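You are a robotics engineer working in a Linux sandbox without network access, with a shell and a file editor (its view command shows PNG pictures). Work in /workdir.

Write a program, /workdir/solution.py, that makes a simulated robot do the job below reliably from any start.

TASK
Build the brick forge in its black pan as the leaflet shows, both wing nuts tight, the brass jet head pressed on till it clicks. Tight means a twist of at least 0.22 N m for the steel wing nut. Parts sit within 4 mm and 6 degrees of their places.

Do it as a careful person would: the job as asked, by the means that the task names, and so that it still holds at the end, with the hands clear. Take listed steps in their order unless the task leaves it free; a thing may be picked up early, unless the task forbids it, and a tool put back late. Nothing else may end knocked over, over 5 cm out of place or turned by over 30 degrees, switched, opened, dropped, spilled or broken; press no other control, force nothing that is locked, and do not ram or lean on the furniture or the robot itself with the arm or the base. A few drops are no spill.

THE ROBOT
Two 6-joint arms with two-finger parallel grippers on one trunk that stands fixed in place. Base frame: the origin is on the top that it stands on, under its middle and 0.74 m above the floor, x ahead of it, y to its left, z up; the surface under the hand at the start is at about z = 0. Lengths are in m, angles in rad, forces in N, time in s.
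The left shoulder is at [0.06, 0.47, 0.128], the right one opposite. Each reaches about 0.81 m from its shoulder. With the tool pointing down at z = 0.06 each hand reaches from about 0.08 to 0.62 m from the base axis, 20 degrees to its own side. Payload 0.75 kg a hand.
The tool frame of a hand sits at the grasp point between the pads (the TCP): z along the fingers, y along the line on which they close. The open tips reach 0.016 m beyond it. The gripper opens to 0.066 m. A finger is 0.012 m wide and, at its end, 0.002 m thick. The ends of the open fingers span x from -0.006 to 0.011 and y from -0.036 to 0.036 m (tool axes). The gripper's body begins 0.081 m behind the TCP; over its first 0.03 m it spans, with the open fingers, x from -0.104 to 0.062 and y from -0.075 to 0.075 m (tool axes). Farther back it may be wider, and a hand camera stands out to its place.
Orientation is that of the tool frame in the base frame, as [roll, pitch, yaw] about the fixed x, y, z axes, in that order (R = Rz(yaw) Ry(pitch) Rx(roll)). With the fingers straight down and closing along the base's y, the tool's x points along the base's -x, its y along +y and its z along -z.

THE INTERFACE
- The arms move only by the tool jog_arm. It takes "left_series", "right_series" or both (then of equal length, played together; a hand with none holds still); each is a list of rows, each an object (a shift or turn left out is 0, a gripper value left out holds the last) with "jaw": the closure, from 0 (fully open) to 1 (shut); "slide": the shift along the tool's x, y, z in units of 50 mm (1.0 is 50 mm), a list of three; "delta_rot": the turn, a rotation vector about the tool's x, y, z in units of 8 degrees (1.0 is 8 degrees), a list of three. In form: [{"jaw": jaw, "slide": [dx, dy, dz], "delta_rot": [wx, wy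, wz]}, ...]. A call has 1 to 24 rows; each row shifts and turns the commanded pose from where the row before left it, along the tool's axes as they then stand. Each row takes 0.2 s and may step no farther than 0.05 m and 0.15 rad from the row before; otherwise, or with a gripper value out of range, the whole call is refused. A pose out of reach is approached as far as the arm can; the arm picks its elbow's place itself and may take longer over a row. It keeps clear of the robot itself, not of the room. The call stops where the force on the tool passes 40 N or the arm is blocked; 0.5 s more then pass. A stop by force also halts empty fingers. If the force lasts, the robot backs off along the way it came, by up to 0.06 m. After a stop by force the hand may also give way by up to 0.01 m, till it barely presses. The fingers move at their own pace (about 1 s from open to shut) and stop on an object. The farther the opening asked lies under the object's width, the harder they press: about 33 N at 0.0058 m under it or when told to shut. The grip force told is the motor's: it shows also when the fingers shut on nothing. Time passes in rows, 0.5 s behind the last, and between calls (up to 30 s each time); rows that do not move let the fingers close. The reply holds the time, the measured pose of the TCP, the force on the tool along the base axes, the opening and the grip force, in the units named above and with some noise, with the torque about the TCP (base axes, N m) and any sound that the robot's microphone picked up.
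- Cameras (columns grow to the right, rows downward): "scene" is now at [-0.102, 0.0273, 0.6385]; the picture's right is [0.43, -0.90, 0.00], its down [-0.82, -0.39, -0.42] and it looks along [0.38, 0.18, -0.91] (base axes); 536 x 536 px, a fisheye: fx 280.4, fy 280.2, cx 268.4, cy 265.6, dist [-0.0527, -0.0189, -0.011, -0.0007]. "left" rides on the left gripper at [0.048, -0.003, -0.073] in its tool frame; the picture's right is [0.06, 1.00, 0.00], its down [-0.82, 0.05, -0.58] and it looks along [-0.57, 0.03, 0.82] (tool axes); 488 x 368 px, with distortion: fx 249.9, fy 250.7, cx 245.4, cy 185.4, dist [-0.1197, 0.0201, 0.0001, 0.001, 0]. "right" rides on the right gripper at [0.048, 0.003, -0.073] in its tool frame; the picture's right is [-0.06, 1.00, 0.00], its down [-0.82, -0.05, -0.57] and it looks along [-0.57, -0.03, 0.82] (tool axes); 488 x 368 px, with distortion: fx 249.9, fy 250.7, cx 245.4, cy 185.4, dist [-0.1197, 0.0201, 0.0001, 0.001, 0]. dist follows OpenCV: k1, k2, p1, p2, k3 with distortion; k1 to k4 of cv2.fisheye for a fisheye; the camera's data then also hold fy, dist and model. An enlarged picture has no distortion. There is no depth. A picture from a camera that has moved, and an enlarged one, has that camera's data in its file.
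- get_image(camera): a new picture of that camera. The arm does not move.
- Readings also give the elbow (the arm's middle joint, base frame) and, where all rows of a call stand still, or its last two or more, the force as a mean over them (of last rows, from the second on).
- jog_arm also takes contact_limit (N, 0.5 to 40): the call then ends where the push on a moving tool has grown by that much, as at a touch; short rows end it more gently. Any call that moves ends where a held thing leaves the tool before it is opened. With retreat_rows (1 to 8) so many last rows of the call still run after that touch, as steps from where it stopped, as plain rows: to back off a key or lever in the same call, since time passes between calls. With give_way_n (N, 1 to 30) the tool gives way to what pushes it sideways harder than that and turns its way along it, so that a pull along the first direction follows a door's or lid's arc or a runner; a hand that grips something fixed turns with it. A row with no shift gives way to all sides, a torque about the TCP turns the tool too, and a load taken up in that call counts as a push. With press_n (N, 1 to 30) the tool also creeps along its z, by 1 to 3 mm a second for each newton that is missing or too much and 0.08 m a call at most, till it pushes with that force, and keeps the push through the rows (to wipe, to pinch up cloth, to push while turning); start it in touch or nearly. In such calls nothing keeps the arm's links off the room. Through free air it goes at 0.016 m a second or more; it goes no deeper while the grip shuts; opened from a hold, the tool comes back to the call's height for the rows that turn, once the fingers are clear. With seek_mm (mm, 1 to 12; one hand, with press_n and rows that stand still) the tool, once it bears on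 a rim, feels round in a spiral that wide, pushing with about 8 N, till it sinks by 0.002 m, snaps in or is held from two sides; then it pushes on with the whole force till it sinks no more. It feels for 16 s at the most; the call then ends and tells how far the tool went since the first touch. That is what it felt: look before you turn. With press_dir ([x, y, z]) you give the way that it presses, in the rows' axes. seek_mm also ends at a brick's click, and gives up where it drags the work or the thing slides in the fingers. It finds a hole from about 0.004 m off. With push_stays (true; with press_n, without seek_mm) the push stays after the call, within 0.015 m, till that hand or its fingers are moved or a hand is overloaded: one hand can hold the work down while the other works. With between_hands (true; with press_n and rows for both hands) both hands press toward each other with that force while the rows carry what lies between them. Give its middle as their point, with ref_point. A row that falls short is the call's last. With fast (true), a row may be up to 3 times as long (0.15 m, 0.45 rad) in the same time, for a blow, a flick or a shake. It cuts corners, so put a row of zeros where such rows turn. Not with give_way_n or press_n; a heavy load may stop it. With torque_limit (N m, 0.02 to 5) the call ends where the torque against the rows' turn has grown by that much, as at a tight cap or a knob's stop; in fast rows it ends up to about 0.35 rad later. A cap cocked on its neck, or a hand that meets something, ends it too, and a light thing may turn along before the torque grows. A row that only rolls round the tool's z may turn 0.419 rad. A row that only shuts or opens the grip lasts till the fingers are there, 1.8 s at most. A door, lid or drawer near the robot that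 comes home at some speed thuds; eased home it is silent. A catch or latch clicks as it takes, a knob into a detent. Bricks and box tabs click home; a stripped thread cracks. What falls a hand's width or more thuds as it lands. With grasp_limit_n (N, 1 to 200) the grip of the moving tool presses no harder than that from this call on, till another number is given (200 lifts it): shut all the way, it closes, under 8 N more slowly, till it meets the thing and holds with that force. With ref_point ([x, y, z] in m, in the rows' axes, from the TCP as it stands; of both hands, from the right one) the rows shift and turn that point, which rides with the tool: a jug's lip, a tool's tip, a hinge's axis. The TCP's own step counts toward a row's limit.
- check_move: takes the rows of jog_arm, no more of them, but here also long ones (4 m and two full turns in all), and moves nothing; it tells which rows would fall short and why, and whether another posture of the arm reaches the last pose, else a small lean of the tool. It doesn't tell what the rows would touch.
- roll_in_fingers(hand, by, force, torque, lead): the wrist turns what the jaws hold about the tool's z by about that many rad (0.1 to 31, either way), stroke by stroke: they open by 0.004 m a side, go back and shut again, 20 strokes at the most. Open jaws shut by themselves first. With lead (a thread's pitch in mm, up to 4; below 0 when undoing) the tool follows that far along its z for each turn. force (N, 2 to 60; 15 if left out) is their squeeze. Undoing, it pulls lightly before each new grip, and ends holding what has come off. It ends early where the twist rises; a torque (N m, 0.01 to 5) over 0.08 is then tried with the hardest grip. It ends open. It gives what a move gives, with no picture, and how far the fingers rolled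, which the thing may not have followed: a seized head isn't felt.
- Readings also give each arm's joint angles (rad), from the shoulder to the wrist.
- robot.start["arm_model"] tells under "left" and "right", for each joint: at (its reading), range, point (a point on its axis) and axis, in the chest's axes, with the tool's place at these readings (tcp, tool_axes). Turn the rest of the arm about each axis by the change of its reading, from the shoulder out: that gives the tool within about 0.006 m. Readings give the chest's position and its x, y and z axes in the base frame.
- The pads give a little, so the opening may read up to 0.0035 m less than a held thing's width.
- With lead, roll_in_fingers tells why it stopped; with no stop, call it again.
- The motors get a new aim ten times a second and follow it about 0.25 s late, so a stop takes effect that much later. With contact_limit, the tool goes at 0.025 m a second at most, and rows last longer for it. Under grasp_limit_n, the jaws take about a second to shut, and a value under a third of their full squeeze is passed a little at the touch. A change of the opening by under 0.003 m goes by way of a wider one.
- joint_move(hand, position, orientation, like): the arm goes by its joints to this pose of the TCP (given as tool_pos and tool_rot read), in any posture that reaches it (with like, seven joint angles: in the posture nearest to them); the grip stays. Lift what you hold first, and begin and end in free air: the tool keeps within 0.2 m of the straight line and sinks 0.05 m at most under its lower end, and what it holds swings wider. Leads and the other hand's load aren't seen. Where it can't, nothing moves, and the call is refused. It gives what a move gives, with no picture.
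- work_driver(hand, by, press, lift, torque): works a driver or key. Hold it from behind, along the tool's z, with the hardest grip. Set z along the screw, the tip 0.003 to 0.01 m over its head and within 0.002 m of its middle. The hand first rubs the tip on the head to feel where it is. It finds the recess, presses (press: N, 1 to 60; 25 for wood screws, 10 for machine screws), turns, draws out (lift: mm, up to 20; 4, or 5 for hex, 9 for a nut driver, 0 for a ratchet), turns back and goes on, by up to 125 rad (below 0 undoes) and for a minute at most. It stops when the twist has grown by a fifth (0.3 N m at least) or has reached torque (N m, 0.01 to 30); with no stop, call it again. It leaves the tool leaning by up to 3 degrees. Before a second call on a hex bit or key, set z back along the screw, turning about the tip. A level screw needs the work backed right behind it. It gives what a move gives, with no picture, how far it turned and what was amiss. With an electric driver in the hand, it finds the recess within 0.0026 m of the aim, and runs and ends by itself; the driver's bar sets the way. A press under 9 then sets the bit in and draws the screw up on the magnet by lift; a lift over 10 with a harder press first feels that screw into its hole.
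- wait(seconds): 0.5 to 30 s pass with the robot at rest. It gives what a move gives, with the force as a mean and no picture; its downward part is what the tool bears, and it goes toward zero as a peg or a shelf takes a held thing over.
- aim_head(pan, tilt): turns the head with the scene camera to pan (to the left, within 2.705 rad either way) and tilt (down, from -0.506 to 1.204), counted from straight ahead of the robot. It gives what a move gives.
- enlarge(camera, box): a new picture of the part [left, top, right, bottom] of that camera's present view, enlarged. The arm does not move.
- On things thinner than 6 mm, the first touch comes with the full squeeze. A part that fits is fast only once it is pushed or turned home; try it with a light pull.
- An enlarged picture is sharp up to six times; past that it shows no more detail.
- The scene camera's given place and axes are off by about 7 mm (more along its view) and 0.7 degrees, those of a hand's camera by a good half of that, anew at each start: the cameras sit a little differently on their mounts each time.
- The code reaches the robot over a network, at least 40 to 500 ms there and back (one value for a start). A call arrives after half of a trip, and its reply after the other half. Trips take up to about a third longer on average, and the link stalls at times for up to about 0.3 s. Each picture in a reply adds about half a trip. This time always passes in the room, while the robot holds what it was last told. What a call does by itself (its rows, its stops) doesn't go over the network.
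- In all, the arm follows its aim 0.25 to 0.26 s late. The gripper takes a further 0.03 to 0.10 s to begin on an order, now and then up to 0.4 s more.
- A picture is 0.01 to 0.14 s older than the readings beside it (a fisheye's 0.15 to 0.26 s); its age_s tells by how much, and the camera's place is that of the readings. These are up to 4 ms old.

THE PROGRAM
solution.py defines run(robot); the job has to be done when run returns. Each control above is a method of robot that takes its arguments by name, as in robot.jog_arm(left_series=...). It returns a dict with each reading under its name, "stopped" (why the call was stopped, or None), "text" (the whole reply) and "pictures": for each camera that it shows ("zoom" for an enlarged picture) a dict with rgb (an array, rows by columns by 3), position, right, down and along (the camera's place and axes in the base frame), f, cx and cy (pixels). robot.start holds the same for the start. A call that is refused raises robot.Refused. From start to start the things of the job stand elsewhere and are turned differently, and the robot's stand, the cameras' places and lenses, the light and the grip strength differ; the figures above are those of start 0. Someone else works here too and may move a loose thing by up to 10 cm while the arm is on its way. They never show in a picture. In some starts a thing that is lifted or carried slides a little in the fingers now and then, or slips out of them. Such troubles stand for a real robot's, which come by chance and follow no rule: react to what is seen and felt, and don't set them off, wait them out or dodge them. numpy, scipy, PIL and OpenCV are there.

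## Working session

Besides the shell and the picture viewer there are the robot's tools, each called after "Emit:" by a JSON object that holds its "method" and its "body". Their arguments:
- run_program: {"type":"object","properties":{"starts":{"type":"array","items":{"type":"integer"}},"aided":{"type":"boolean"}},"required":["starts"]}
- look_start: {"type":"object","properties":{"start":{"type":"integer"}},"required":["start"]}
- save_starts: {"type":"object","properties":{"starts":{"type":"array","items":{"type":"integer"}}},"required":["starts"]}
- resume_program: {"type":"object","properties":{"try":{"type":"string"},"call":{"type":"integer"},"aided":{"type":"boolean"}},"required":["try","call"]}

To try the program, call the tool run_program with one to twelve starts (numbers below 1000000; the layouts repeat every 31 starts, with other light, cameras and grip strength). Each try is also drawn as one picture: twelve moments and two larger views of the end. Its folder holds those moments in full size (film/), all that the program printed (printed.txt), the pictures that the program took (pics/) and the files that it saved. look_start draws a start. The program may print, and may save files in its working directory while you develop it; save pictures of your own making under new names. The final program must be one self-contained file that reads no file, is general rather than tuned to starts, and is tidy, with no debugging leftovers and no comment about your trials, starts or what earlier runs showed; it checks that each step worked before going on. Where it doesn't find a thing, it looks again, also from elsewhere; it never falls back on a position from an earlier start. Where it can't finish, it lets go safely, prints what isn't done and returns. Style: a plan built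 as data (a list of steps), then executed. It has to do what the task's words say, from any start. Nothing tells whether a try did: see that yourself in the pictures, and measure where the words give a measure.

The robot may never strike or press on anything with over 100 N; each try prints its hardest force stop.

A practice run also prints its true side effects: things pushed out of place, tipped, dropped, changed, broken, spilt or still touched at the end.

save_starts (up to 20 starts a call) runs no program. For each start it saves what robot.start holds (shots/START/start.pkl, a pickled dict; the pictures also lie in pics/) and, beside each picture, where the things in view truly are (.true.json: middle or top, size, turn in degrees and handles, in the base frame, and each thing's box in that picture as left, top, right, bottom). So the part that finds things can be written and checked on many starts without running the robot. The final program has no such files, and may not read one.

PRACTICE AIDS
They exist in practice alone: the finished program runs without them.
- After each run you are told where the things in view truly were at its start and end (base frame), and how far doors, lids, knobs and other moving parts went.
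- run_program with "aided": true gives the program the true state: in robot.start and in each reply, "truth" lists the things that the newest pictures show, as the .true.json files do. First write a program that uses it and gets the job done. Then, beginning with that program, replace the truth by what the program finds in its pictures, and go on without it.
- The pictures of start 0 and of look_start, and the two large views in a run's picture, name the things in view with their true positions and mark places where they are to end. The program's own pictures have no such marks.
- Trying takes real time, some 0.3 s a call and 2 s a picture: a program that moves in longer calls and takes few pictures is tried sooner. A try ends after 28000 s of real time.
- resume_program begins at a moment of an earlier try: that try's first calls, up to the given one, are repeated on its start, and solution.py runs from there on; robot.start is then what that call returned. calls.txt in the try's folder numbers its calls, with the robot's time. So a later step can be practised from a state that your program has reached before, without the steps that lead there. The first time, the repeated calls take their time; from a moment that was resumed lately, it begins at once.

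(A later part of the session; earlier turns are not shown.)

```bash
cd /workdir; ls; ls src dev runs; wc -l src/*.py; cat src/p0_head.py src/p1_shapes.py
```

```text
dev
pics
runs
shots
solution.py
src
start0
dev:
__pycache__
ba0.py
ba0b.py
ba1.pkl
ba1.py
ba2.pkl
ba2.py
ba3.pkl
ba3.py
build.sh
cams.pkl
dv.py
g2.py
grid.py
harness.py
kfit.py
kin0.py
run_first5.py
sceneT.pkl
sheet.py
sol.py
t1.py
t2.py
t3.py
t4.py
t5.py
t6.py
vis0.py
w0.pkl

runs:
002_start0
003_start0
004_start0
005_start0
006_start0
007_start32
007_start33
007_start34
007_start35
007_start37
007_start39
008_start0
009_start0
010_start0
011_start0

src:
p0_head.py
p1_shapes.py
p2_see.py
p3_arm.py
p4_world.py
p5_route.py
p7_job.py
  100 src/p0_head.py
  177 src/p1_shapes.py
  153 src/p2_see.py
  121 src/p3_arm.py
  163 src/p4_world.py
  114 src/p5_route.py
  252 src/p7_job.py
 1080 total
"""Builds the brick forge in its pan, in the order of the leaflet.

One Kalman filter keeps the poses of all parts together with the errors of the
arms and cameras.  It is fed by fitting edge models of the parts to enlarged
pictures.  The job is the list PLAN; each step is checked before the next one.
Lengths are in m and angles in rad unless a name says otherwise.
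"""
import itertools
from collections import namedtuple

import cv2
import numpy as np
from scipy.spatial import ConvexHull
from scipy.spatial.transform import Rotation

cv2.setNumThreads(1)
DEG = np.pi / 180
X, Y, Z = np.eye(3)


class Trouble(Exception):
    """An attempt did not work; it may be made again."""


# ---------------------------------------------------------------- rigid motions

def rot(vector):
    return Rotation.from_rotvec(np.asarray(vector, float)).as_matrix()


def rotvec(R):
    return Rotation.from_matrix(R).as_rotvec()


def pose(R=np.eye(3), p=(0, 0, 0)):
    """Homogeneous transform; stacks of rotations or points give a stack."""
    R, p = np.asarray(R, float), np.asarray(p, float)
    T = np.zeros(np.broadcast_shapes(R.shape[:-2], p.shape[:-1]) + (4, 4))
    T[..., :3, :3], T[..., :3, 3], T[..., 3, 3] = R, p, 1
    return T


def shift(x=0.0, y=0.0, z=0.0):
    return pose(p=(x, y, z))


def turn(axis, angle):
    return pose(rot(np.multiply.outer(angle, axis)))


def planar(x, y, yaw, z=0.0):
    return pose(rot(yaw * Z), (x, y, z))


def inv(T):
    Rt = np.swapaxes(T[..., :3, :3], -1, -2)
    return pose(Rt, -(Rt @ T[..., :3, 3:])[..., 0])


def apply(T, points):
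    return np.asarray(points) @ np.swapaxes(T[..., :3, :3], -1, -2) + (T[:3, 3] if T.ndim == 2 else T[:, None, :3, 3])


def twist(x):
    return pose(rot(x[3:]), x[:3])


def untwist(T):
    return np.r_[T[:3, 3], rotvec(T[:3, :3])]


def adjoint(T):
    """Carries a small motion (shift, turn) from the frame T to its parent frame."""
    R, A = T[:3, :3], np.zeros((6, 6))
    A[:3, :3] = A[3:, 3:] = R
    A[:3, 3:] = np.cross(T[:3, 3], R.T).T
    return A


def unit(v):
    return v / (np.linalg.norm(v, axis=-1, keepdims=True) + 1e-12)


def wrap(angle, period=2 * np.pi):
    return (angle + period / 2) % period - period / 2


def heading(T):
    return np.arctan2(T[1, 0], T[0, 0])


def tilt(T):
    return np.arccos(np.clip(T[2, 2], -1, 1))


def spread(shift_mm, turn_deg):
    """Covariance of a small motion from standard deviations (one for all axes, or three)."""
    return np.diag(np.r_[np.ones(3) * shift_mm * 1e-3, np.ones(3) * turn_deg * DEG] ** 2)


# ---------------------------------------------------------------- shapes

COLOURS = dict(wood=(190, 135, 80), orange=(228, 140, 62), white=(215, 200, 172), black=(62, 54, 50),
               steel=(160, 158, 160), brass=(190, 135, 25), iron=(74, 60, 52), hole=(30, 24, 20),
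               finger=(32, 28, 25), paper=(170, 165, 160))


def features(rgb):
    """Brightness and two colour ratios on a log scale, so that steps do not depend on exposure."""
    log = np.log(np.asarray(rgb, np.float32) + 12)
    r, g, b = log[..., 0], log[..., 1], log[..., 2]
    return np.stack([(r + g + b) / 3, 1.5 * (r - b), 2.0 * (r - g)], -1)


class Solid:
    """A convex piece.  Without a colour it only hides things; weight is the trust in its edges."""

    def __init__(self, points, colour=None, weight=1.0, rounding=0.0, radius=None):
        points = np.asarray(points, float)
        hull = ConvexHull(points)
        faces = hull.equations
        self.colour = np.full(3, np.nan) if colour is None else features(COLOURS[colour])
        self.weight, self.rounding, self.radius = weight if colour else 0.0, rounding, radius
        self.planes = faces[np.unique(np.round(faces, 5) + 0.0, axis=0, return_index=True)[1]]
        self.triangles = points[hull.simplices]
        i, k = np.nonzero(hull.neighbors > np.arange(len(faces))[:, None])
        n1, n2 = faces[i, :3], faces[hull.neighbors[i, k], :3]
        edges = np.stack([self.triangles[i, (k + 1) % 3], self.triangles[i, (k + 2) % 3], n1, n2])
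        self.edges = edges[:, (n1 * n2).sum(1) < 0.9999]
        self.middle, self.half = (points.max(0) + points.min(0)) / 2, np.ptp(points, axis=0) / 2
        self.reach = np.linalg.norm(points - self.middle, axis=1).max()

    def hit(self, origin, rays):
        """Indices of the rays that meet the solid, their lengths and the normals met."""
        c = self.middle - origin
        k = np.flatnonzero(c @ c - (rays @ c) ** 2 < self.reach ** 2)
        slope = rays[k] @ self.planes[:, :3].T
        t = -(self.planes[:, :3] @ origin + self.planes[:, 3]) / np.where(slope == 0, 1e-12, slope)
        entries = np.where(slope < 0, t, -np.inf)
        near = entries.max(1)
        ok = (near > 0) & (near < np.where(slope >= 0, t, np.inf).min(1))
        return k[ok], near[ok], self.planes[entries[ok].argmax(1), :3]

    def gap(self, points):
        """Distance of points from the solid, never overstated; below zero inside it."""
        d = np.abs(points - self.middle)
        if self.radius:
            d = np.stack([np.hypot(d[:, 0], d[:, 1]) - self.radius, d[:, 2] - self.half[2]], 1)
        else:
            d = d - self.half
        outline = np.linalg.norm(np.maximum(d, 0), axis=1) + np.minimum(d.max(1), 0)
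        if self.radius:
            return outline
        return np.maximum(outline, (points @ self.planes[:, :3].T + self.planes[:, 3]).max(1))

    def skin(self, step):
        points = []
        for a, b, c in self.triangles:
            n = int(np.linalg.norm([a - b, b - c, c - a], axis=1).max() / step * 1.5) + 1
            u, v = np.nonzero(np.add.outer(np.arange(n + 1), np.arange(n + 1)) <= n)
            points.append(a + np.outer(u / n, b - a) + np.outer(v / n, c - a))
        points = np.vstack([self.edges[0], self.edges[1]] + points)
        return points[np.unique(np.round(points / step), axis=0, return_index=True)[1]]


def box(xs, ys, zs, *look, **options):
    return Solid(list(itertools.product(xs, ys, zs)), *look, **options)


def lathe(profile, colour=None, weight=1.0, at=(0, 0), sides=24, phase=0.0):
    angles = phase + np.arange(sides) * 2 * np.pi / sides
    points = [(at[0] + r * np.cos(a), at[1] + r * np.sin(a), z) for r, z in profile for a in angles]
    return Solid(points, colour, weight, radius=max(r for r, _ in profile))


def cylinder(r, z0, z1, *look, **options):
    return lathe([(r, z0), (r, z1)], *look, **options)


def slices(*levels):
    return [(x, y, z) for z, xs, ys in levels for x in xs for y in ys]


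def brick(sx, sy, sz, colour):
    levels = ((0.0015, 0), (0.0003, 0.004), (0.0003, sz))
    corners = [(a * (sx / 2 - inset), b * (sy / 2 - inset), z) for inset, z in levels for a in (-1, 1) for b in (-1, 1)]
    return [Solid(corners, colour, rounding=0.0017)]


FLOOR_Z = 0.028     # top of the pan's plate
ROOF_Z = 0.113      # top of the walls
STRAP_Z = 0.0255    # top of the roof's strap over the roof's underside
COLLAR_Z = 0.061
ROD_Y, ROD_Z = 0.089, 0.1515
PITCH = 0.00125
FLANGE_Z, TUBE_Z = 0.050, 0.115
HUB_R, HUB_Z = 0.0094, 0.013


def pan_shape():
    """The pan; its origin is on the table between the rods and its x points to the back."""
    def rim(xs, ys, top):
        return box(xs, ys, (FLOOR_Z, top), 'black', 0.3)

    solids = [box((-0.1346, 0.097), (-0.104, 0.104), (FLOOR_Z - 0.003, FLOOR_Z), 'black'),
              rim((0.093, 0.096), (-0.0674, 0.0674), 0.0432), rim((-0.0955, -0.0925), (-0.0674, 0.0674), 0.0355),
              rim((-0.132, -0.129), (-0.0395, 0.0395), 0.038)]
    for s in (-1, 1):
        solids += [lathe([(0.004, FLOOR_Z), (0.004, ROD_Z - 0.001), (0.003, ROD_Z)], 'steel', at=(0, s * ROD_Y), sides=16),
                   cylinder(0.0068, FLOOR_Z, FLOOR_Z + 0.006, 'steel', 0.4, at=(0, s * ROD_Y), sides=6, phase=np.pi / 2),
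                   rim((-0.0955, 0.096), (s * 0.0644, s * 0.0674), 0.0432),
                   rim((-0.0925, 0.0588), (s * 0.0275, s * 0.0305), 0.0315),
                   rim((-0.132, -0.0955), (s * 0.0365, s * 0.0395), 0.038)]
        for x in (-0.1113, 0.0737):
            solids += [box((x - 0.0123, x + 0.0123), (s * 0.08, s * 0.1282), (0, 0.0028), 'black'),
                       cylinder(0.0068, 0.0028, 0.0088, 'steel', 0.4, at=(x, s * 0.1163), sides=6)]
    return solids


def nut_shape():
    wing = [(0.008, 0.001), (0.014, 0.003), (0.0235, 0.015), (0.0235, 0.022), (0.021, 0.025), (0.015, 0.025), (0.008, HUB_Z)]
    return [cylinder(HUB_R, 0, HUB_Z, 'steel'), cylinder(0.005, HUB_Z, HUB_Z + 1e-4, 'hole')] + [
        Solid([(s * x, y, z) for x, z in wing for y in (-0.00225, 0.00225)], 'steel') for s in (-1, 1)]


SHAPES = dict(
    pan=pan_shape(),
    tile=brick(0.15, 0.052, 0.025, 'orange'),
    back=brick(0.126, 0.032, 0.085, 'white'),
    wall=brick(0.15, 0.032, 0.085, 'white'),
    door=brick(0.07, 0.032, 0.055, 'orange'),
    roof=[box((-0.0915, 0.0915), (-0.0627, 0.0627), (0, 0.025), 'white', rounding=0.0005),
          box((-0.0163, 0.0163), (-0.1035, 0.1035), (0.0225, STRAP_Z), 'iron'),
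          cylinder(0.0142, STRAP_Z, COLLAR_Z, 'iron')],
    nut=nut_shape(),
    tube=[cylinder(0.0105, 0, TUBE_Z, 'iron'), cylinder(0.0145, FLANGE_Z, 0.057, 'iron')],
    jet=[lathe([(0.015, 0), (0.015, 0.034), (0.005, 0.041)], 'brass'), cylinder(0.005, 0.041, 0.045, 'brass', 0.3),
         cylinder(0.0032, 0.045, 0.054, 'brass', 0.5)],
    leaflet=[Solid([(x, y, z) for x, z in ((-0.0965, 0), (0.0965, 0), (0, 0.265)) for y in (-0.21, 0.21)], 'paper')],
    holder=[box((-0.025, 0.025), (-0.085, 0.085), (0, 0.006), 'iron'),
            box((-0.025, 0.025), (-0.085, -0.03), (0.006, 0.04), 'iron')])

SHOULDERS = dict(left=np.array([0.06, 0.47, 0.128]), right=np.array([0.06, -0.47, 0.128]))
TABLE = [box((-0.15, 0.72), (-0.62, 0.62), (-0.03, 0), 'wood', 0)]
TRUNK = [cylinder(0.06, 0, 0.03, sides=8), Solid(slices((0, (-0.03, 0.035), (-0.03, 0.03)), (0.4, (-0.14, -0.08), (-0.03, 0.03))))]
TRUNK += [cylinder(r, 0, top, at=p[:2], sides=8) for p in SHOULDERS.values() for r, top in ((0.115, 0.025), (0.075, 0.16))]


def finger_shape(s):
    """One finger in the tool's axes, with its pad at y = 0."""
    tip = (0.016, (-0.003, 0.009), (0, s * 0.001))
    middle = (-0.032, (-0.025, 0.020), (s * 0.004, s * 0.025))
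    root = (-0.055, (-0.032, 0.028), (s * 0.008, s * 0.028))
    carriage = (-0.075, (-0.03, 0.026), (s * 0.008, s * 0.04))
    return [Solid(slices(tip, middle), 'finger'), Solid(slices(middle, root)), Solid(slices(root, carriage))]


FINGERS = {s: finger_shape(s) for s in (-1, 1)}
PALM = [box((-0.026, 0.018), (-0.076, 0.076), (-0.102, -0.071)), box((-0.042, 0.022), (-0.032, 0.032), (-0.22, -0.1)),
        box((-0.12, -0.035), (-0.03, 0.03), (-0.15, -0.095))]
LENS = [box((0.018, 0.061), (-0.014, 0.014), (-0.09, -0.066))]
LINK = [box((-0.035, 0.035), (-0.045, 0.045), (-0.02, 0.32))]


def skin(solids, step):
    return np.vstack([solid.skin(step) for solid in solids])


FINGER_SKINS = {s: skin(FINGERS[s], 0.007) for s in FINGERS}
PALM_SKIN = skin(PALM + LENS, 0.016)
SKINS = {kind: skin(solids, 0.01) for kind, solids in SHAPES.items() if kind not in ('pan', 'leaflet', 'holder')}


def finger_points(opening):
    return np.vstack([points + s * opening / 2 * Y for s, points in FINGER_SKINS.items()])
```

```bash
cd /workdir; cat src/p2_see.py src/p3_arm.py
```

```text
# ---------------------------------------------------------------- fitting shapes to pictures

Edges = namedtuple('Edges', 'points pixels normals steps weights')
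Fit = namedtuple('Fit', 'motion information pull share count')


class View:
    """An enlarged (pinhole) picture.  T is the camera's pose as now believed."""

    def __init__(self, camera, picture):
        self.camera, self.rgb = camera, np.asarray(picture['rgb'])
        self.f, self.centre = picture['f'], np.array([picture['cx'], picture['cy']])
        axes = np.array([picture['right'], picture['down'], picture['along']]).T
        self.T = self.told = pose(Rotation.from_matrix(axes).as_matrix(), picture['position'])
        self.size = np.array(self.rgb.shape[1::-1])

    def project(self, points):
        Q = apply(inv(self.T), points)
        return Q[..., :2] / np.maximum(Q[..., 2:], 1e-3) * self.f + self.centre

    def inside(self, pixels, margin=6):
        return ((pixels > margin) & (pixels < self.size - 1 - margin)).all(-1)

    def rays(self, pixels):
        return unit(np.c_[(pixels - self.centre) / self.f, np.ones(len(pixels))] @ self.T[:3, :3].T)

    def cast(self, pixels, scene):
        """Depth, solid (its id) and expected colour features at these pixels."""
        rays, eye = self.rays(pixels), self.T[:3, 3]
        depth, owner, colour = np.full(len(rays), np.inf), np.zeros(len(rays), np.int64), np.full((len(rays), 3), np.nan)
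        for T, solids in scene:
            origin, local = (eye - T[:3, 3]) @ T[:3, :3], rays @ T[:3, :3]
            for solid in solids:
                k, t, normals = solid.hit(origin, local)
                nearer = t < depth[k]
                k = k[nearer]
                depth[k], owner[k] = t[nearer], id(solid)
                colour[k] = solid.colour + np.outer(np.maximum(normals[nearer] @ T[2, :3], 0) - 1, (0.45, 0, 0))
        return depth, owner, colour

    def edges(self, T, solids, scene, count=220):
        """Points on the visible edges of a shape at T, with the colour step expected across each."""
        eye, rows = apply(inv(T), self.T[:3, 3]), []
        for solid in (solid for solid in solids if solid.weight):
            a, b, n1, n2 = solid.edges
            front1, front2, bend = ((eye - a) * n1).sum(1) > 0, ((eye - a) * n2).sum(1) > 0, (n1 * n2).sum(1)
            outward = unit(np.cross(b - a, eye - a))
            outward *= np.sign(((n1 + n2) * outward).sum(1))[:, None]
            corner = (n1 + n2) / (1 + bend[:, None])
            inset = solid.rounding * (np.where((front1 ^ front2)[:, None], outward, unit(corner)) - corner)
            shown = (front1 ^ front2) | (front1 & front2 & (bend < 0.8))
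            rows.append((a[shown], b[shown], inset[shown], np.full(shown.sum(), solid.weight), np.full(shown.sum(), id(solid))))
        a, b, inset, weights, owners = map(np.concatenate, zip(*rows))
        lengths = np.linalg.norm(self.project(apply(T, a)) - self.project(apply(T, b)), axis=1).clip(1e-6, 900)
        ends = np.cumsum(lengths)
        marks = np.arange(1.0, ends[-1], np.clip(ends[-1] / count, 2.5, 9))
        k = np.searchsorted(ends, marks)
        points = b[k] + ((ends[k] - marks) / lengths[k])[:, None] * (a - b)[k]
        world = apply(T, points)
        pixels = self.project(world)
        keep = self.inside(pixels) & ((world - self.T[:3, 3]) @ self.T[:3, 2] > 0.02)
        k, points, world, pixels = k[keep], points[keep], world[keep], pixels[keep]
        normals = unit(self.project(apply(T, points + 1e-4 * unit(b - a)[k])) - pixels)[:, ::-1] * (1, -1)
        probes = np.vstack([pixels, pixels - 2 * normals, pixels + 2 * normals])
        depth, owner, colour = (np.split(found, 3) for found in self.cast(probes, [(T, solids)] + scene))
        steps = colour[2] - colour[1]
        keep = ((depth[0] > np.linalg.norm(world - self.T[:3, 3], axis=1) - 5e-4) & np.isfinite(steps[:, 0])
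                & ((owner[1] == owners[k]) | (owner[2] == owners[k])))
        weights = weights[k] * np.where(world[:, 2] < 0.001, 0.3, 1)
        points = (points + inset[k])[keep]
        return Edges(points, self.project(apply(T, points)), normals[keep], steps[keep], weights[keep])

    def jacobian(self, T, points, directions):
        """Pixels that points move along directions for a small motion of their body, in its own axes."""
        C = inv(self.T) @ T
        Q = apply(C, points)
        g = (np.c_[directions, -(directions * Q[:, :2]).sum(1) / Q[:, 2]] * (self.f / Q[:, 2:])) @ C[:3, :3]
        return np.c_[g, np.cross(points, g)]

    def match(self, edges, reach):
        """Offset along its normal and quality (0 to 1) of the picture's edge nearest to each model edge."""
        offsets = np.arange(-reach - 2, reach + 2.01, 0.5)
        line = edges.pixels[:, None] + offsets[:, None] * edges.normals[:, None]
        along = (edges.normals[:, ::-1] * (-1, 1))[:, None]
        image = self.rgb.astype(np.float32)
        profile = np.mean([cv2.remap(image, (line + k * along).astype(np.float32), None, cv2.INTER_LINEAR,
                                     borderMode=cv2.BORDER_REPLICATE) for k in (-1.5, 0, 1.5)], 0)
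        F, offsets, rows = features(profile), offsets[4:-4], np.arange(len(line))
        jumps = F[:, 8:] - F[:, :-8]
        signed = np.linalg.norm(edges.steps, axis=1) > 0.1
        score = np.where(signed[:, None], np.einsum('nkc,nc->nk', jumps, unit(edges.steps)), np.linalg.norm(jumps, axis=2))
        best = np.argmax(score * np.exp(-(offsets / reach) ** 2), 1)
        light = (profile / 255) ** 2
        slope = np.einsum('nkc,nc->nk', light[:, 6:-2] - light[:, 2:-6], unit(light[rows, best + 8] - light[rows, best]))
        near = np.abs(np.arange(len(offsets)) - best[:, None]) <= 4
        peak = np.argmax(np.where(near, slope, -np.inf), 1).clip(1, len(offsets) - 2)
        y0, y1, y2 = (slope[rows, peak + k] for k in (-1, 0, 1))
        sharp = (y1 >= y0) & (y1 >= y2)
        fine = np.where(sharp, 0.25 * (y0 - y2) / np.minimum(y0 - 2 * y1 + y2, -1e-9), 0)
        return offsets[peak] + fine, sharp * np.clip((score[rows, best] - 0.04) / 0.2, 0, 1) * np.where(signed, 1, 0.3)

    def search(self, T, edges, prior):
        """The motion within the prior that lays the edges best on the picture, by a shrinking random search."""
        use = np.linalg.norm(edges.steps, axis=1) > 0.25
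        points, pixels, normals, steps, weights = (field[use] for field in edges)
        if len(points) < 12:
            return np.zeros(6)
        root = np.linalg.cholesky(prior + 1e-14 * np.eye(6))
        J = np.stack([self.jacobian(T, points, np.tile(d, (len(points), 1))) @ root for d in np.eye(2)])
        blur = np.clip(np.sqrt(np.percentile((J ** 2).sum((0, 2)), 80)) / 4, 1.5, 8)
        expected = (steps / np.maximum((steps ** 2).sum(1, keepdims=True), 0.1)).astype(np.float32)
        random, mean, scale, F = np.random.default_rng(0), np.zeros(6), np.eye(6), features(self.rgb)
        for trials in (1200, 800, 400, 400, 300, 300, 200, 200):
            smooth = cv2.GaussianBlur(F, (0, 0), blur) * np.float32(0.31 * np.hypot(blur, 1))
            z = np.vstack([mean, mean + random.standard_normal((trials, 6)) @ scale.T])
            where = (pixels + np.einsum('dnk,tk->tnd', J, z)).astype(np.float32)
            seen = sum(normals[:, d] * np.einsum('tnc,nc->tn', cv2.remap(cv2.Sobel(smooth, -1, 1 - d, d), where, None,
                                                                         cv2.INTER_LINEAR), expected) for d in (0, 1))
            score = np.clip(seen, -0.2, 1) @ weights / weights.sum() - 0.004 * (z ** 2).sum(1)
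            elite = z[np.argsort(-score)[:24]]
            mean = elite[:8].mean(0)
            scale = np.linalg.cholesky((elite - mean).T @ (elite - mean) / 20 + 0.1 * scale @ scale.T + 1e-6 * np.eye(6))
            blur = max(1.5, 0.75 * blur)
        return root @ mean

    def fit(self, T, solids, scene, prior):
        """Fits a shape expected at T, give or take the prior.  None where too little of it shows."""
        edges = self.edges(T, solids, scene)
        if len(edges.points) < 14:
            return None
        J = self.jacobian(T, edges.points, edges.normals)
        doubt = np.sqrt(np.percentile(((J @ prior) * J).sum(1), 80))
        motion = self.search(T, edges, prior) if doubt > 2.5 else np.zeros(6)
        for reach, again in ((6, doubt > 2.5), (4, False), (3, True), (2.5, False)):
            here = T @ twist(motion)
            if again:
                edges = self.edges(here, solids, scene)
                if len(edges.points) < 14:
                    return None
            edges = edges._replace(pixels=self.project(apply(here, edges.points)))
            offsets, quality = self.match(edges, reach)
            J = self.jacobian(here, edges.points, edges.normals)
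            residual, target = offsets, offsets + J @ motion
            for _ in range(3):
                w = edges.weights * quality / (1 + (3.5 * residual / reach) ** 2) / 1.2 ** 2
                information, pull = J.T @ (w[:, None] * J), J.T @ (w * target)
                motion = prior @ np.linalg.solve(np.eye(6) + information @ prior, pull)
                residual = target - J @ motion
        telling = edges.weights * np.clip(np.linalg.norm(edges.steps, axis=1) / 0.6, 0.05, 1)
        share = telling @ (quality / (1 + (residual / 1.5) ** 4)) / telling.sum()
        return Fit(motion, information, pull, share, telling.sum())


# ---------------------------------------------------------------- arms

UPPER_ARM, FOREARM, HAND = np.array([0.06, 0, 0.3]), 0.3, 0.2
LIMITS = np.array([[-3.0, -1.7, 0.45, -2.9, 0.25, -2.98], [3.0, 1.15, 3.0, 2.9, 2.14, 2.98]])
JOINT_AXES = np.array([Z, Y, Y, Z, Y, Z])
LINKS = np.array([0 * Z, UPPER_ARM, 0 * Z, FOREARM * Z, 0 * Z, HAND * Z])
OPEN = 0.066


def forward(side, q):
    """Frames of the six joints and of the tool for joint angles q (one set or a stack)."""
    frames, T = [], pose(p=SHOULDERS[side])
    for axis, link, angle in zip(JOINT_AXES, LINKS, np.moveaxis(q, -1, 0)):
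        frames.append(T @ turn(axis, angle))
        T = frames[-1] @ pose(p=link)
    return frames + [T]


def backward(side, T):
    """Joint angles for tool poses; out of reach, the elbow comes out straight and so beyond LIMITS."""
    wrist = T[..., :3, 3] - HAND * T[..., :3, 2] - SHOULDERS[side]
    waist = np.arctan2(wrist[..., 1], wrist[..., 0])
    d, upper = np.linalg.norm(wrist, axis=-1), np.linalg.norm(UPPER_ARM)
    slope = np.arccos(wrist[..., 2] / d)
    shoulder = slope - np.arccos(np.clip((upper ** 2 + d ** 2 - FOREARM ** 2) / (2 * upper * d), -1, 1))
    forearm = slope + np.arccos(np.clip((FOREARM ** 2 + d ** 2 - upper ** 2) / (2 * FOREARM * d), -1, 1))
    shoulder = shoulder - np.arctan2(UPPER_ARM[0], UPPER_ARM[2])
    R = (inv(turn(Z, waist) @ turn(Y, forearm)) @ T)[..., :3, :3]
    return np.stack([waist, shoulder, forearm - shoulder, np.arctan2(R[..., 1, 2], R[..., 0, 2]),
                     np.arccos(np.clip(R[..., 2, 2], -1, 1)), np.arctan2(R[..., 2, 1], -R[..., 2, 0])], -1)


def screws(frames, about):
    """Shift of the point about, and turn, for a unit turn of each joint (one column each)."""
    axes = np.array([frame[:3, :3] @ axis for frame, axis in zip(frames, JOINT_AXES)])
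    return np.vstack([np.cross(axes, about - np.array(frames)[:6, :3, 3]).T, axes.T])


def gravity(side, q, load):
    """Torque of the weight about each joint (N m)."""
    f = forward(side, q)
    p = [frame[..., :3, 3] for frame in f]
    masses = ((1, 0.8, 0.35 * p[1] + 0.65 * p[2]), (2, 0.75, (p[2] + p[4]) / 2), (4, 0.75, 0.55 * p[4] + 0.45 * p[6]), (5, load, p[6]))
    return np.stack([sum((np.cross(at - p[j], -9.81 * mass * Z) * (f[j][..., :3, :3] @ JOINT_AXES[j])).sum(-1)
                         for link, mass, at in masses if link >= j) for j in range(6)], -1)


class Arm:
    """Moves one arm by its joints, making up for their sag and for the dead band of their friction."""

    SAG = np.array([0, -0.15, -0.13, -0.5, -0.5, 0]) * DEG          # per N m
    BAND = np.array([0.15, 0.05, 0.05, 0.06, 0.17, 0.12]) * DEG
    BAND_PER_LOAD = np.array([0, 0.095, 0.07, 0, 0, 0]) * DEG       # per N m
    GRAIN = np.array([4, 4, 6, 12, 10, 18]) * 1e-4                  # smaller errors are lost in the readings
    TRUST = np.array([8, 8, 8, 0.7, 0.7, 0.7])                      # in the tool's readings against the joints'
    SENSE = dict(left=np.array([-1, 1, 1, -1, 1, -1]), right=np.ones(6))

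    def __init__(self, robot, side):
        self.robot, self.side, self.load, self.jaw = robot, side, 0.0, 0.0
        self.read(robot.start)
        self.command, self.way, self.bias = self.q.copy(), np.zeros(6), np.zeros(6)

    def read(self, reply):
        def get(name):
            return np.array(reply[f'{self.side}_{name}'])

        q = get('joint angles')[[0, 1, 3, 4, 5, 6]] * self.SENSE[self.side]
        frames, told = forward(self.side, q), Rotation.from_euler('xyz', get('tool_rot')).as_matrix()
        miss = np.r_[get('tool_pos') - frames[-1][:3, 3], rotvec(told @ frames[-1][:3, :3].T)]
        J = screws(frames, get('tool_pos')) * self.TRUST[:, None]
        self.q = q + np.linalg.solve(J.T @ J + np.eye(6), J.T @ (self.TRUST * miss))
        self.opening, self.force, self.torque = float(get('opening')), get('contact_force'), get('torque')
        self.reply = reply

    def rest(self, seconds=0.5):
        self.read(self.robot.wait(seconds=seconds))

    def lag(self, q, way):
        """How far the command has to lie beyond q for joints that move the given way."""
        torque = gravity(self.side, q, self.load)
        return self.SAG * torque + way * (self.BAND + self.BAND_PER_LOAD * np.abs(torque))

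    def send(self, commands, **options):
        """Plays joint commands as rows, 0.2 s each.  Returns why the call stopped early, or None."""
        rows = []
        for command in commands:
            ends = forward(self.side, np.array([self.command, command]))[-1]
            step = untwist(inv(ends[0]) @ ends[1])
            pieces = int(max(np.linalg.norm(step[:3]) / 0.044, np.linalg.norm(step[3:]) / 0.135)) + 1
            qs = np.linspace(self.command, command, pieces + 1)
            Ts = forward(self.side, qs)[-1]
            rows += [(q, untwist(step)) for q, step in zip(qs[1:], inv(Ts[:-1]) @ Ts[1:])]
            self.command = command
        for first in range(0, len(rows), 24):
            series = [dict(slide=(step[:3] / 0.05).tolist(), delta_rot=(step[3:] / (8 * DEG)).tolist())
                      for _, step in rows[first:first + 24]]
            self.read(self.robot.jog_arm(**{f'{self.side}_series': series}, **options))
            if self.reply['stopped']:
                self.command, self.way, self.bias = self.q + self.lag(self.q, 0), np.zeros(6), np.zeros(6)
                return self.reply['stopped']
        return None

    def follow(self, qs, free=True, **options):
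        """Leads the joints through qs.  In free air, what they then fall short by corrects the next move."""
        start, aim, aims, ways = self.q, self.q, [], []
        for q in qs:
            moves = np.abs(q - aim) > self.GRAIN
            self.way, aim = np.where(moves, np.sign(q - aim), self.way), np.where(moves, q, aim)
            aims.append(aim)
            ways.append(self.way)
        lags = self.lag(np.array(aims), np.array(ways))
        stopped = self.send(aims + lags + self.bias, **options)
        if free and not stopped:
            self.bias += (0.9 if np.abs(aim - start).max() > 0.15 else 0.55) * (aim - self.q)
        return stopped

    def grip(self, opening, **options):
        self.jaw = float(np.clip(1 - opening / OPEN, 0, 1))
        self.read(self.robot.jog_arm(**{f'{self.side}_series': [dict(jaw=self.jaw)]}, **options))
```

```bash
cd /workdir; cat src/p4_world.py src/p5_route.py
```

```text
# ---------------------------------------------------------------- what is believed about the world

PARTS = {'pan': 'pan', 'tile': 'tile', 'back wall': 'back', 'first wall': 'wall', 'second wall': 'wall', 'roof': 'roof',
         'first nut': 'nut', 'second nut': 'nut', 'tube': 'tube', 'jet': 'jet', 'door': 'door',
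         'leaflet': 'leaflet', 'holder': 'holder'}
DRIFT = spread(1.0, 0.15)       # of a hand, beyond what its joint offsets and flex explain
FIT_FLOOR = spread(0.2, 0.12)   # error that all edges of one fit have in common


def view_pose(picture):
    return View(None, picture).told


class World:
    """Kalman filter with six numbers for each part, camera and kind of arm error."""

    def __init__(self, robot):
        self.robot = robot
        self.arms = {side: Arm(robot, side) for side in SHOULDERS}
        self.mounts = {side: inv(forward(side, arm.q)[-1]) @ view_pose(robot.start['pictures'][side])
                       for side, arm in self.arms.items()}
        priors = {'scene': spread(np.array([7, 7, 12]), 0.7), **{name: spread(1, 1) for name in PARTS}}
        for side in self.arms:
            priors.update({(side, 'offset'): np.eye(6) * (1.3 * DEG) ** 2, (side, 'flex'): np.eye(6) * (0.12 * DEG) ** 2,
                           (side, 'base'): spread(0.6, 0.01), (side, 'drift'): DRIFT, side: spread(3.5, 0.4)})
        self.slot = {key: slice(6 * i, 6 * i + 6) for i, key in enumerate(priors)}
        self.x, self.P = np.zeros(6 * len(priors)), np.zeros((6 * len(priors),) * 2)
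        for key, prior in priors.items():
            self.P[self.slot[key], self.slot[key]] = prior
        self.poses, self.holder = {}, {}    # a held part's pose is kept in its tool's frame
        self.settled = {side: forward(side, arm.q)[-1] for side, arm in self.arms.items()}
        self.head = None

    def value(self, *key):
        return self.x[self.slot[key if len(key) > 1 else key[0]]]

    def own(self, key, block):
        J = np.zeros((6, len(self.x)))
        J[:, self.slot[key]] = block
        return J

    def age(self, side):
        """Lets the hand's drift fade and its doubt grow with the way that the hand has gone."""
        now, k = forward(side, self.arms[side].q)[-1], self.slot[side, 'drift']
        step = untwist(inv(self.settled[side]) @ now)
        keep = np.exp(-np.linalg.norm(step[:3]) / 0.4 - np.linalg.norm(step[3:]) / 4)
        self.x[k] *= keep
        self.P[k] *= keep
        self.P[:, k] *= keep
        self.P[k, k] += (1 - keep ** 2) * DRIFT
        self.settled[side] = now

    def links(self, side):
        arm = self.arms[side]
        torque = gravity(side, arm.q, arm.load)
        return forward(side, arm.q + self.value(side, 'offset') + self.value(side, 'flex') * torque), torque

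    def tool_frame(self, side):
        """The tool's true pose, and how the filter's numbers move it."""
        self.age(side)
        (*joints, T), torque = self.links(side)
        drift = self.value(side, 'drift') + self.value(side, 'base')
        T = pose(rot(drift[3:]) @ T[:3, :3], T[:3, 3] + drift[:3])
        S = screws(joints, 0 * Z)
        return T, (self.own((side, 'offset'), S) + self.own((side, 'flex'), S * torque)
                   + sum(self.own((side, kind), adjoint(pose(p=T[:3, 3]))) for kind in ('drift', 'base')))

    def frame(self, key):
        """Pose and Jacobian of a part or a camera."""
        if key == 'scene':
            side, local = None, self.head @ twist(self.value(key))
        elif key in self.arms:
            side, local = key, self.mounts[key] @ twist(self.value(key))
        else:
            side, local = self.holder.get(key), self.poses[key]
        parent, J = self.tool_frame(side) if side else (np.eye(4), 0)
        return parent @ local, J + self.own(key, adjoint(parent @ local))

    def at(self, name):
        return self.frame(name)[0]

    def tool(self, side):
        return self.tool_frame(side)[0]

    def joints(self, side, T):
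        """The joint readings at which the tool truly stands at T."""
        drift = self.value(side, 'drift') + self.value(side, 'base')
        q = backward(side, pose(rot(-drift[3:]) @ T[..., :3, :3], T[..., :3, 3] - drift[:3]))
        return q - self.value(side, 'offset') - self.value(side, 'flex') * gravity(side, q, self.arms[side].load)

    def update(self, H, information, pull):
        PH = self.P @ H.T
        gain = PH @ np.linalg.inv(np.eye(len(H)) + information @ H @ PH)
        self.x += gain @ pull
        self.P -= gain @ information @ PH.T
        self.P = (self.P + self.P.T) / 2
        for name in self.poses:
            self.poses[name] = self.poses[name] @ twist(self.value(name))
            self.x[self.slot[name]] = 0

    def loosen(self, key, covariance):
        self.P[self.slot[key], self.slot[key]] += covariance

    def put(self, name, T, covariance):
        """Starts afresh on where a part is."""
        k = self.slot[name]
        self.poses[name], self.P[k], self.P[:, k] = T, 0, 0
        self.holder.pop(name, None)
        self.loosen(name, covariance)

    def hand_over(self, name, side):
        """The part rides with this hand from now on, or with none."""
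        T = self.at(name)
        tool, J = self.tool_frame(side or self.holder.pop(name))
        F = np.eye(len(self.x))
        F[self.slot[name]] += (-1 if side else 1) * adjoint(inv(T)) @ J
        self.P = F @ self.P @ F.T
        self.poses[name] = inv(tool) @ T if side else T
        if side:
            self.holder[name] = side

    def constrain(self, name, goal, covariance, base=None):
        """Tells the filter that a part is at goal, in the frame of the part base if one is given."""
        (T, J), (B, JB) = self.frame(name), self.frame(base) if base else (np.eye(4), 0)
        information = np.linalg.inv(covariance)
        self.update(adjoint(inv(T)) @ (J - JB), information, information @ untwist(inv(T) @ B @ goal))

    def hand_solids(self, side, camera=None):
        T, half = self.tool(side), self.arms[side].opening / 2
        return [(T @ shift(y=s * half), FINGERS[s]) for s in FINGERS] + [(T, PALM + (LENS if camera != side else []))]

    def arm_solids(self, side, camera=None):
        links = self.links(side)[0]
        return self.hand_solids(side, camera) + [(links[1] @ turn(Y, 0.2), LINK), (links[2], LINK)]

    def part_solids(self, but=()):
        return [(self.at(name), SHAPES[PARTS[name]]) for name in self.poses if name not in but]

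    def scene(self, camera, but=()):
        return ([(np.eye(4), TABLE + TRUNK)] + self.part_solids(but)
                + [group for side in self.arms for group in self.arm_solids(side, camera)])

    def picture(self, camera, frame):
        view = View(camera, self.robot.enlarge(camera=camera, box=[int(round(v)) for v in frame])['pictures']['zoom'])
        if camera == 'scene':
            self.head = view.told
        view.T = self.at(camera)
        return view

    def measure(self, view, name, need=0.5):
        """Fits a part in a view and learns from it.  Returns the Fit, or None where the part is hidden."""
        (view.T, JC), (T, J) = self.frame(view.camera), self.frame(name)
        H = adjoint(inv(T)) @ (J - JC)
        fit = view.fit(T, SHAPES[PARTS[name]], self.scene(view.camera, [name]), H @ self.P @ H.T + FIT_FLOOR)
        if fit and fit.share >= need:
            self.learn(H, fit)
        return fit

    def learn(self, H, fit):
        damping = np.linalg.inv(np.eye(6) + fit.information @ FIT_FLOOR)
        self.update(H, damping @ fit.information, damping @ fit.pull)


# ---------------------------------------------------------------- clearance and routes

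DOWN = turn(Y, np.pi)


def tool_pose(p, yaw=0.0, lean=0.0):
    """Fingers down and closing across the heading yaw; a lean above zero points them along that heading."""
    return pose(p=p) @ turn(Z, yaw) @ turn(Y, -lean) @ DOWN


def within_reach(side, Ts):
    q = backward(side, Ts)
    return ((q > LIMITS[0]) & (q < LIMITS[1])).all(-1)


def line(A, B, step=0.02, swing=0.1):
    """Poses from A (left out) straight to B."""
    shift_by, turn_by = B[:3, 3] - A[:3, 3], rotvec(B[:3, :3] @ A[:3, :3].T)
    count = int(max(np.linalg.norm(shift_by) / step, np.linalg.norm(turn_by) / swing)) + 1
    u = np.arange(1, count + 1)[:, None] / count
    return pose(rot(u * turn_by) @ A[:3, :3], A[:3, 3] + u * shift_by)


def clearance(Ts, points, obstacles, horizon=0.03):
    """For each pose, the least gap between the points carried with it and the obstacles."""
    cloud = apply(Ts, points).reshape(-1, 3)
    gaps = np.full(len(cloud), horizon)
    for T, solids in obstacles:
        local = apply(inv(T), cloud)
        low = np.min([solid.middle - solid.half for solid in solids], 0) - horizon
        high = np.max([solid.middle + solid.half for solid in solids], 0) + horizon
        k = np.flatnonzero(((local > low) & (local < high)).all(1))
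        for solid in solids if len(k) else ():
            gaps[k] = np.minimum(gaps[k], solid.gap(local[k]))
    return gaps.reshape(len(Ts), -1).min(1)


class Terrain:
    """Height of what stands on the table, widened by a margin."""

    CELL, CORNER, CELLS = 0.003, np.array([-0.3, -0.81]), (400, 540)

    def __init__(self, obstacles, margin):
        heights = np.zeros(self.CELLS, np.float32)
        for T, solids in obstacles:
            for solid in solids:
                cells = self.cells(apply(T, solid.edges[:2].reshape(-1, 3)))
                i, j = np.mgrid[tuple(slice(a, b + 1) for a, b in zip(cells.min(0), cells.max(0)))].reshape(2, -1)
                planes = solid.planes @ inv(T)
                upward = np.where(np.abs(planes[:, 2]) < 1e-6, 1e-6, planes[:, 2])
                levels = (0.002 - (np.c_[i, j] * self.CELL + self.CORNER) @ planes[:, :2].T - planes[:, 3]) / upward
                top, bottom = levels[:, upward > 0].min(1), levels[:, upward < 0].max(1)
                heights[i, j] = np.maximum(heights[i, j], np.where(top > bottom, top - 0.002, 0))
        width = 2 * round(margin / self.CELL) + 1
        self.heights = cv2.dilate(heights, cv2.getStructuringElement(cv2.MORPH_ELLIPSE, (width, width)))

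    def cells(self, points):
        return np.rint((points[..., :2] - self.CORNER) / self.CELL).astype(int).clip(0, np.array(self.CELLS) - 1)

    def headroom(self, Ts, points):
        """For each pose, how far the points carried with it could sink before they touch."""
        cloud = apply(Ts, points)
        cells = self.cells(cloud)
        return (cloud[..., 2] - self.heights[cells[..., 0], cells[..., 1]]).min(-1)


def to_polar(side, T):
    """The wrist's bearing, distance and height from the shoulder; the tool's yaw from that bearing, its lean and roll."""
    x, y, z = T[:3, 3] - HAND * T[:3, 2] - SHOULDERS[side]
    yaw, pitch, roll = Rotation.from_matrix((T @ DOWN)[:3, :3]).as_euler('ZYX')
    return np.array([np.arctan2(y, x), np.hypot(x, y), z, wrap(yaw - np.arctan2(y, x)), pitch, roll])


def from_polar(side, v):
    bearing, distance, z, yaw, pitch, roll = v.T
    wrist = SHOULDERS[side] + np.c_[distance * np.cos(bearing), distance * np.sin(bearing), z]
    return pose(Rotation.from_euler('ZYX', np.c_[yaw + bearing, pitch, roll]).as_matrix(), wrist) @ DOWN @ shift(z=HAND)


def route(side, A, B, points, terrain, margin, cruise=0.0, detours=60):
    """Three legs of tool poses (up, across, down) that lead the points from A to B over the terrain, or None.

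    The way across is the cheapest of the direct one and some detours, where height costs extra.
    It keeps the points at least at the height cruise where the arm can reach that high.
    """
    a, b = to_polar(side, A), to_polar(side, B)
    scale, random, best = np.array([0.45, 1, 0, 0.12, 0.25, 0.25]), np.random.default_rng(0), (np.inf, None)
    for attempt in range(detours + 1):
        share = np.sort(random.uniform(0.1, 0.9, (attempt and 1 + attempt % 2, 1)), 0)
        vias = a + share * (b - a)
        vias[:, :2] += random.normal(0, (0.15, 0.07), (len(vias), 2))
        vias[:, 3] += random.normal(0, 0.3, len(vias)) * (b[3] - a[3])
        corners = [a, *vias, b]
        v = np.vstack([a] + [np.linspace(p, q, int(np.linalg.norm((q - p) * scale) / 0.012) + 2)[1:]
                             for p, q in zip(corners, corners[1:])])
        if len(v) > best[0] or v[:, 1].min() < 0.12:
            continue
        v[:, 2] = 0
        Ts = from_polar(side, v)
        ground = -apply(Ts, points)[..., 2].min(1)
        ceiling = np.sqrt(np.maximum(0.597 ** 2 - v[:, 1] ** 2, 0))
        need = np.maximum(margin - terrain.headroom(Ts, points), np.minimum(ground + cruise, ceiling))
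        need[[0, -1]] = np.maximum(need[[0, -1]], (a[2], b[2]))
        steps = np.arange(len(v))
        v[:, 2] = (need - 0.012 * np.maximum(np.abs(steps[:, None] - steps) - 1, 0)).max(1)
        hull = np.minimum(np.maximum.accumulate(v[:, 2]), np.maximum.accumulate(v[::-1, 2])[::-1])
        v[:, 2] = np.maximum(need, np.minimum(hull, ceiling))
        Ts = from_polar(side, v)
        cost = len(v) + (0 if cruise else np.sum(v[:, 2] - ground) / 0.05)
        if cost < best[0] and within_reach(side, Ts).all() and np.abs(np.diff(backward(side, Ts), axis=0)).max() < 1:
            best = cost, [line(A, Ts[0]), Ts[1:], line(Ts[-1], B)]
    return best[1]
```

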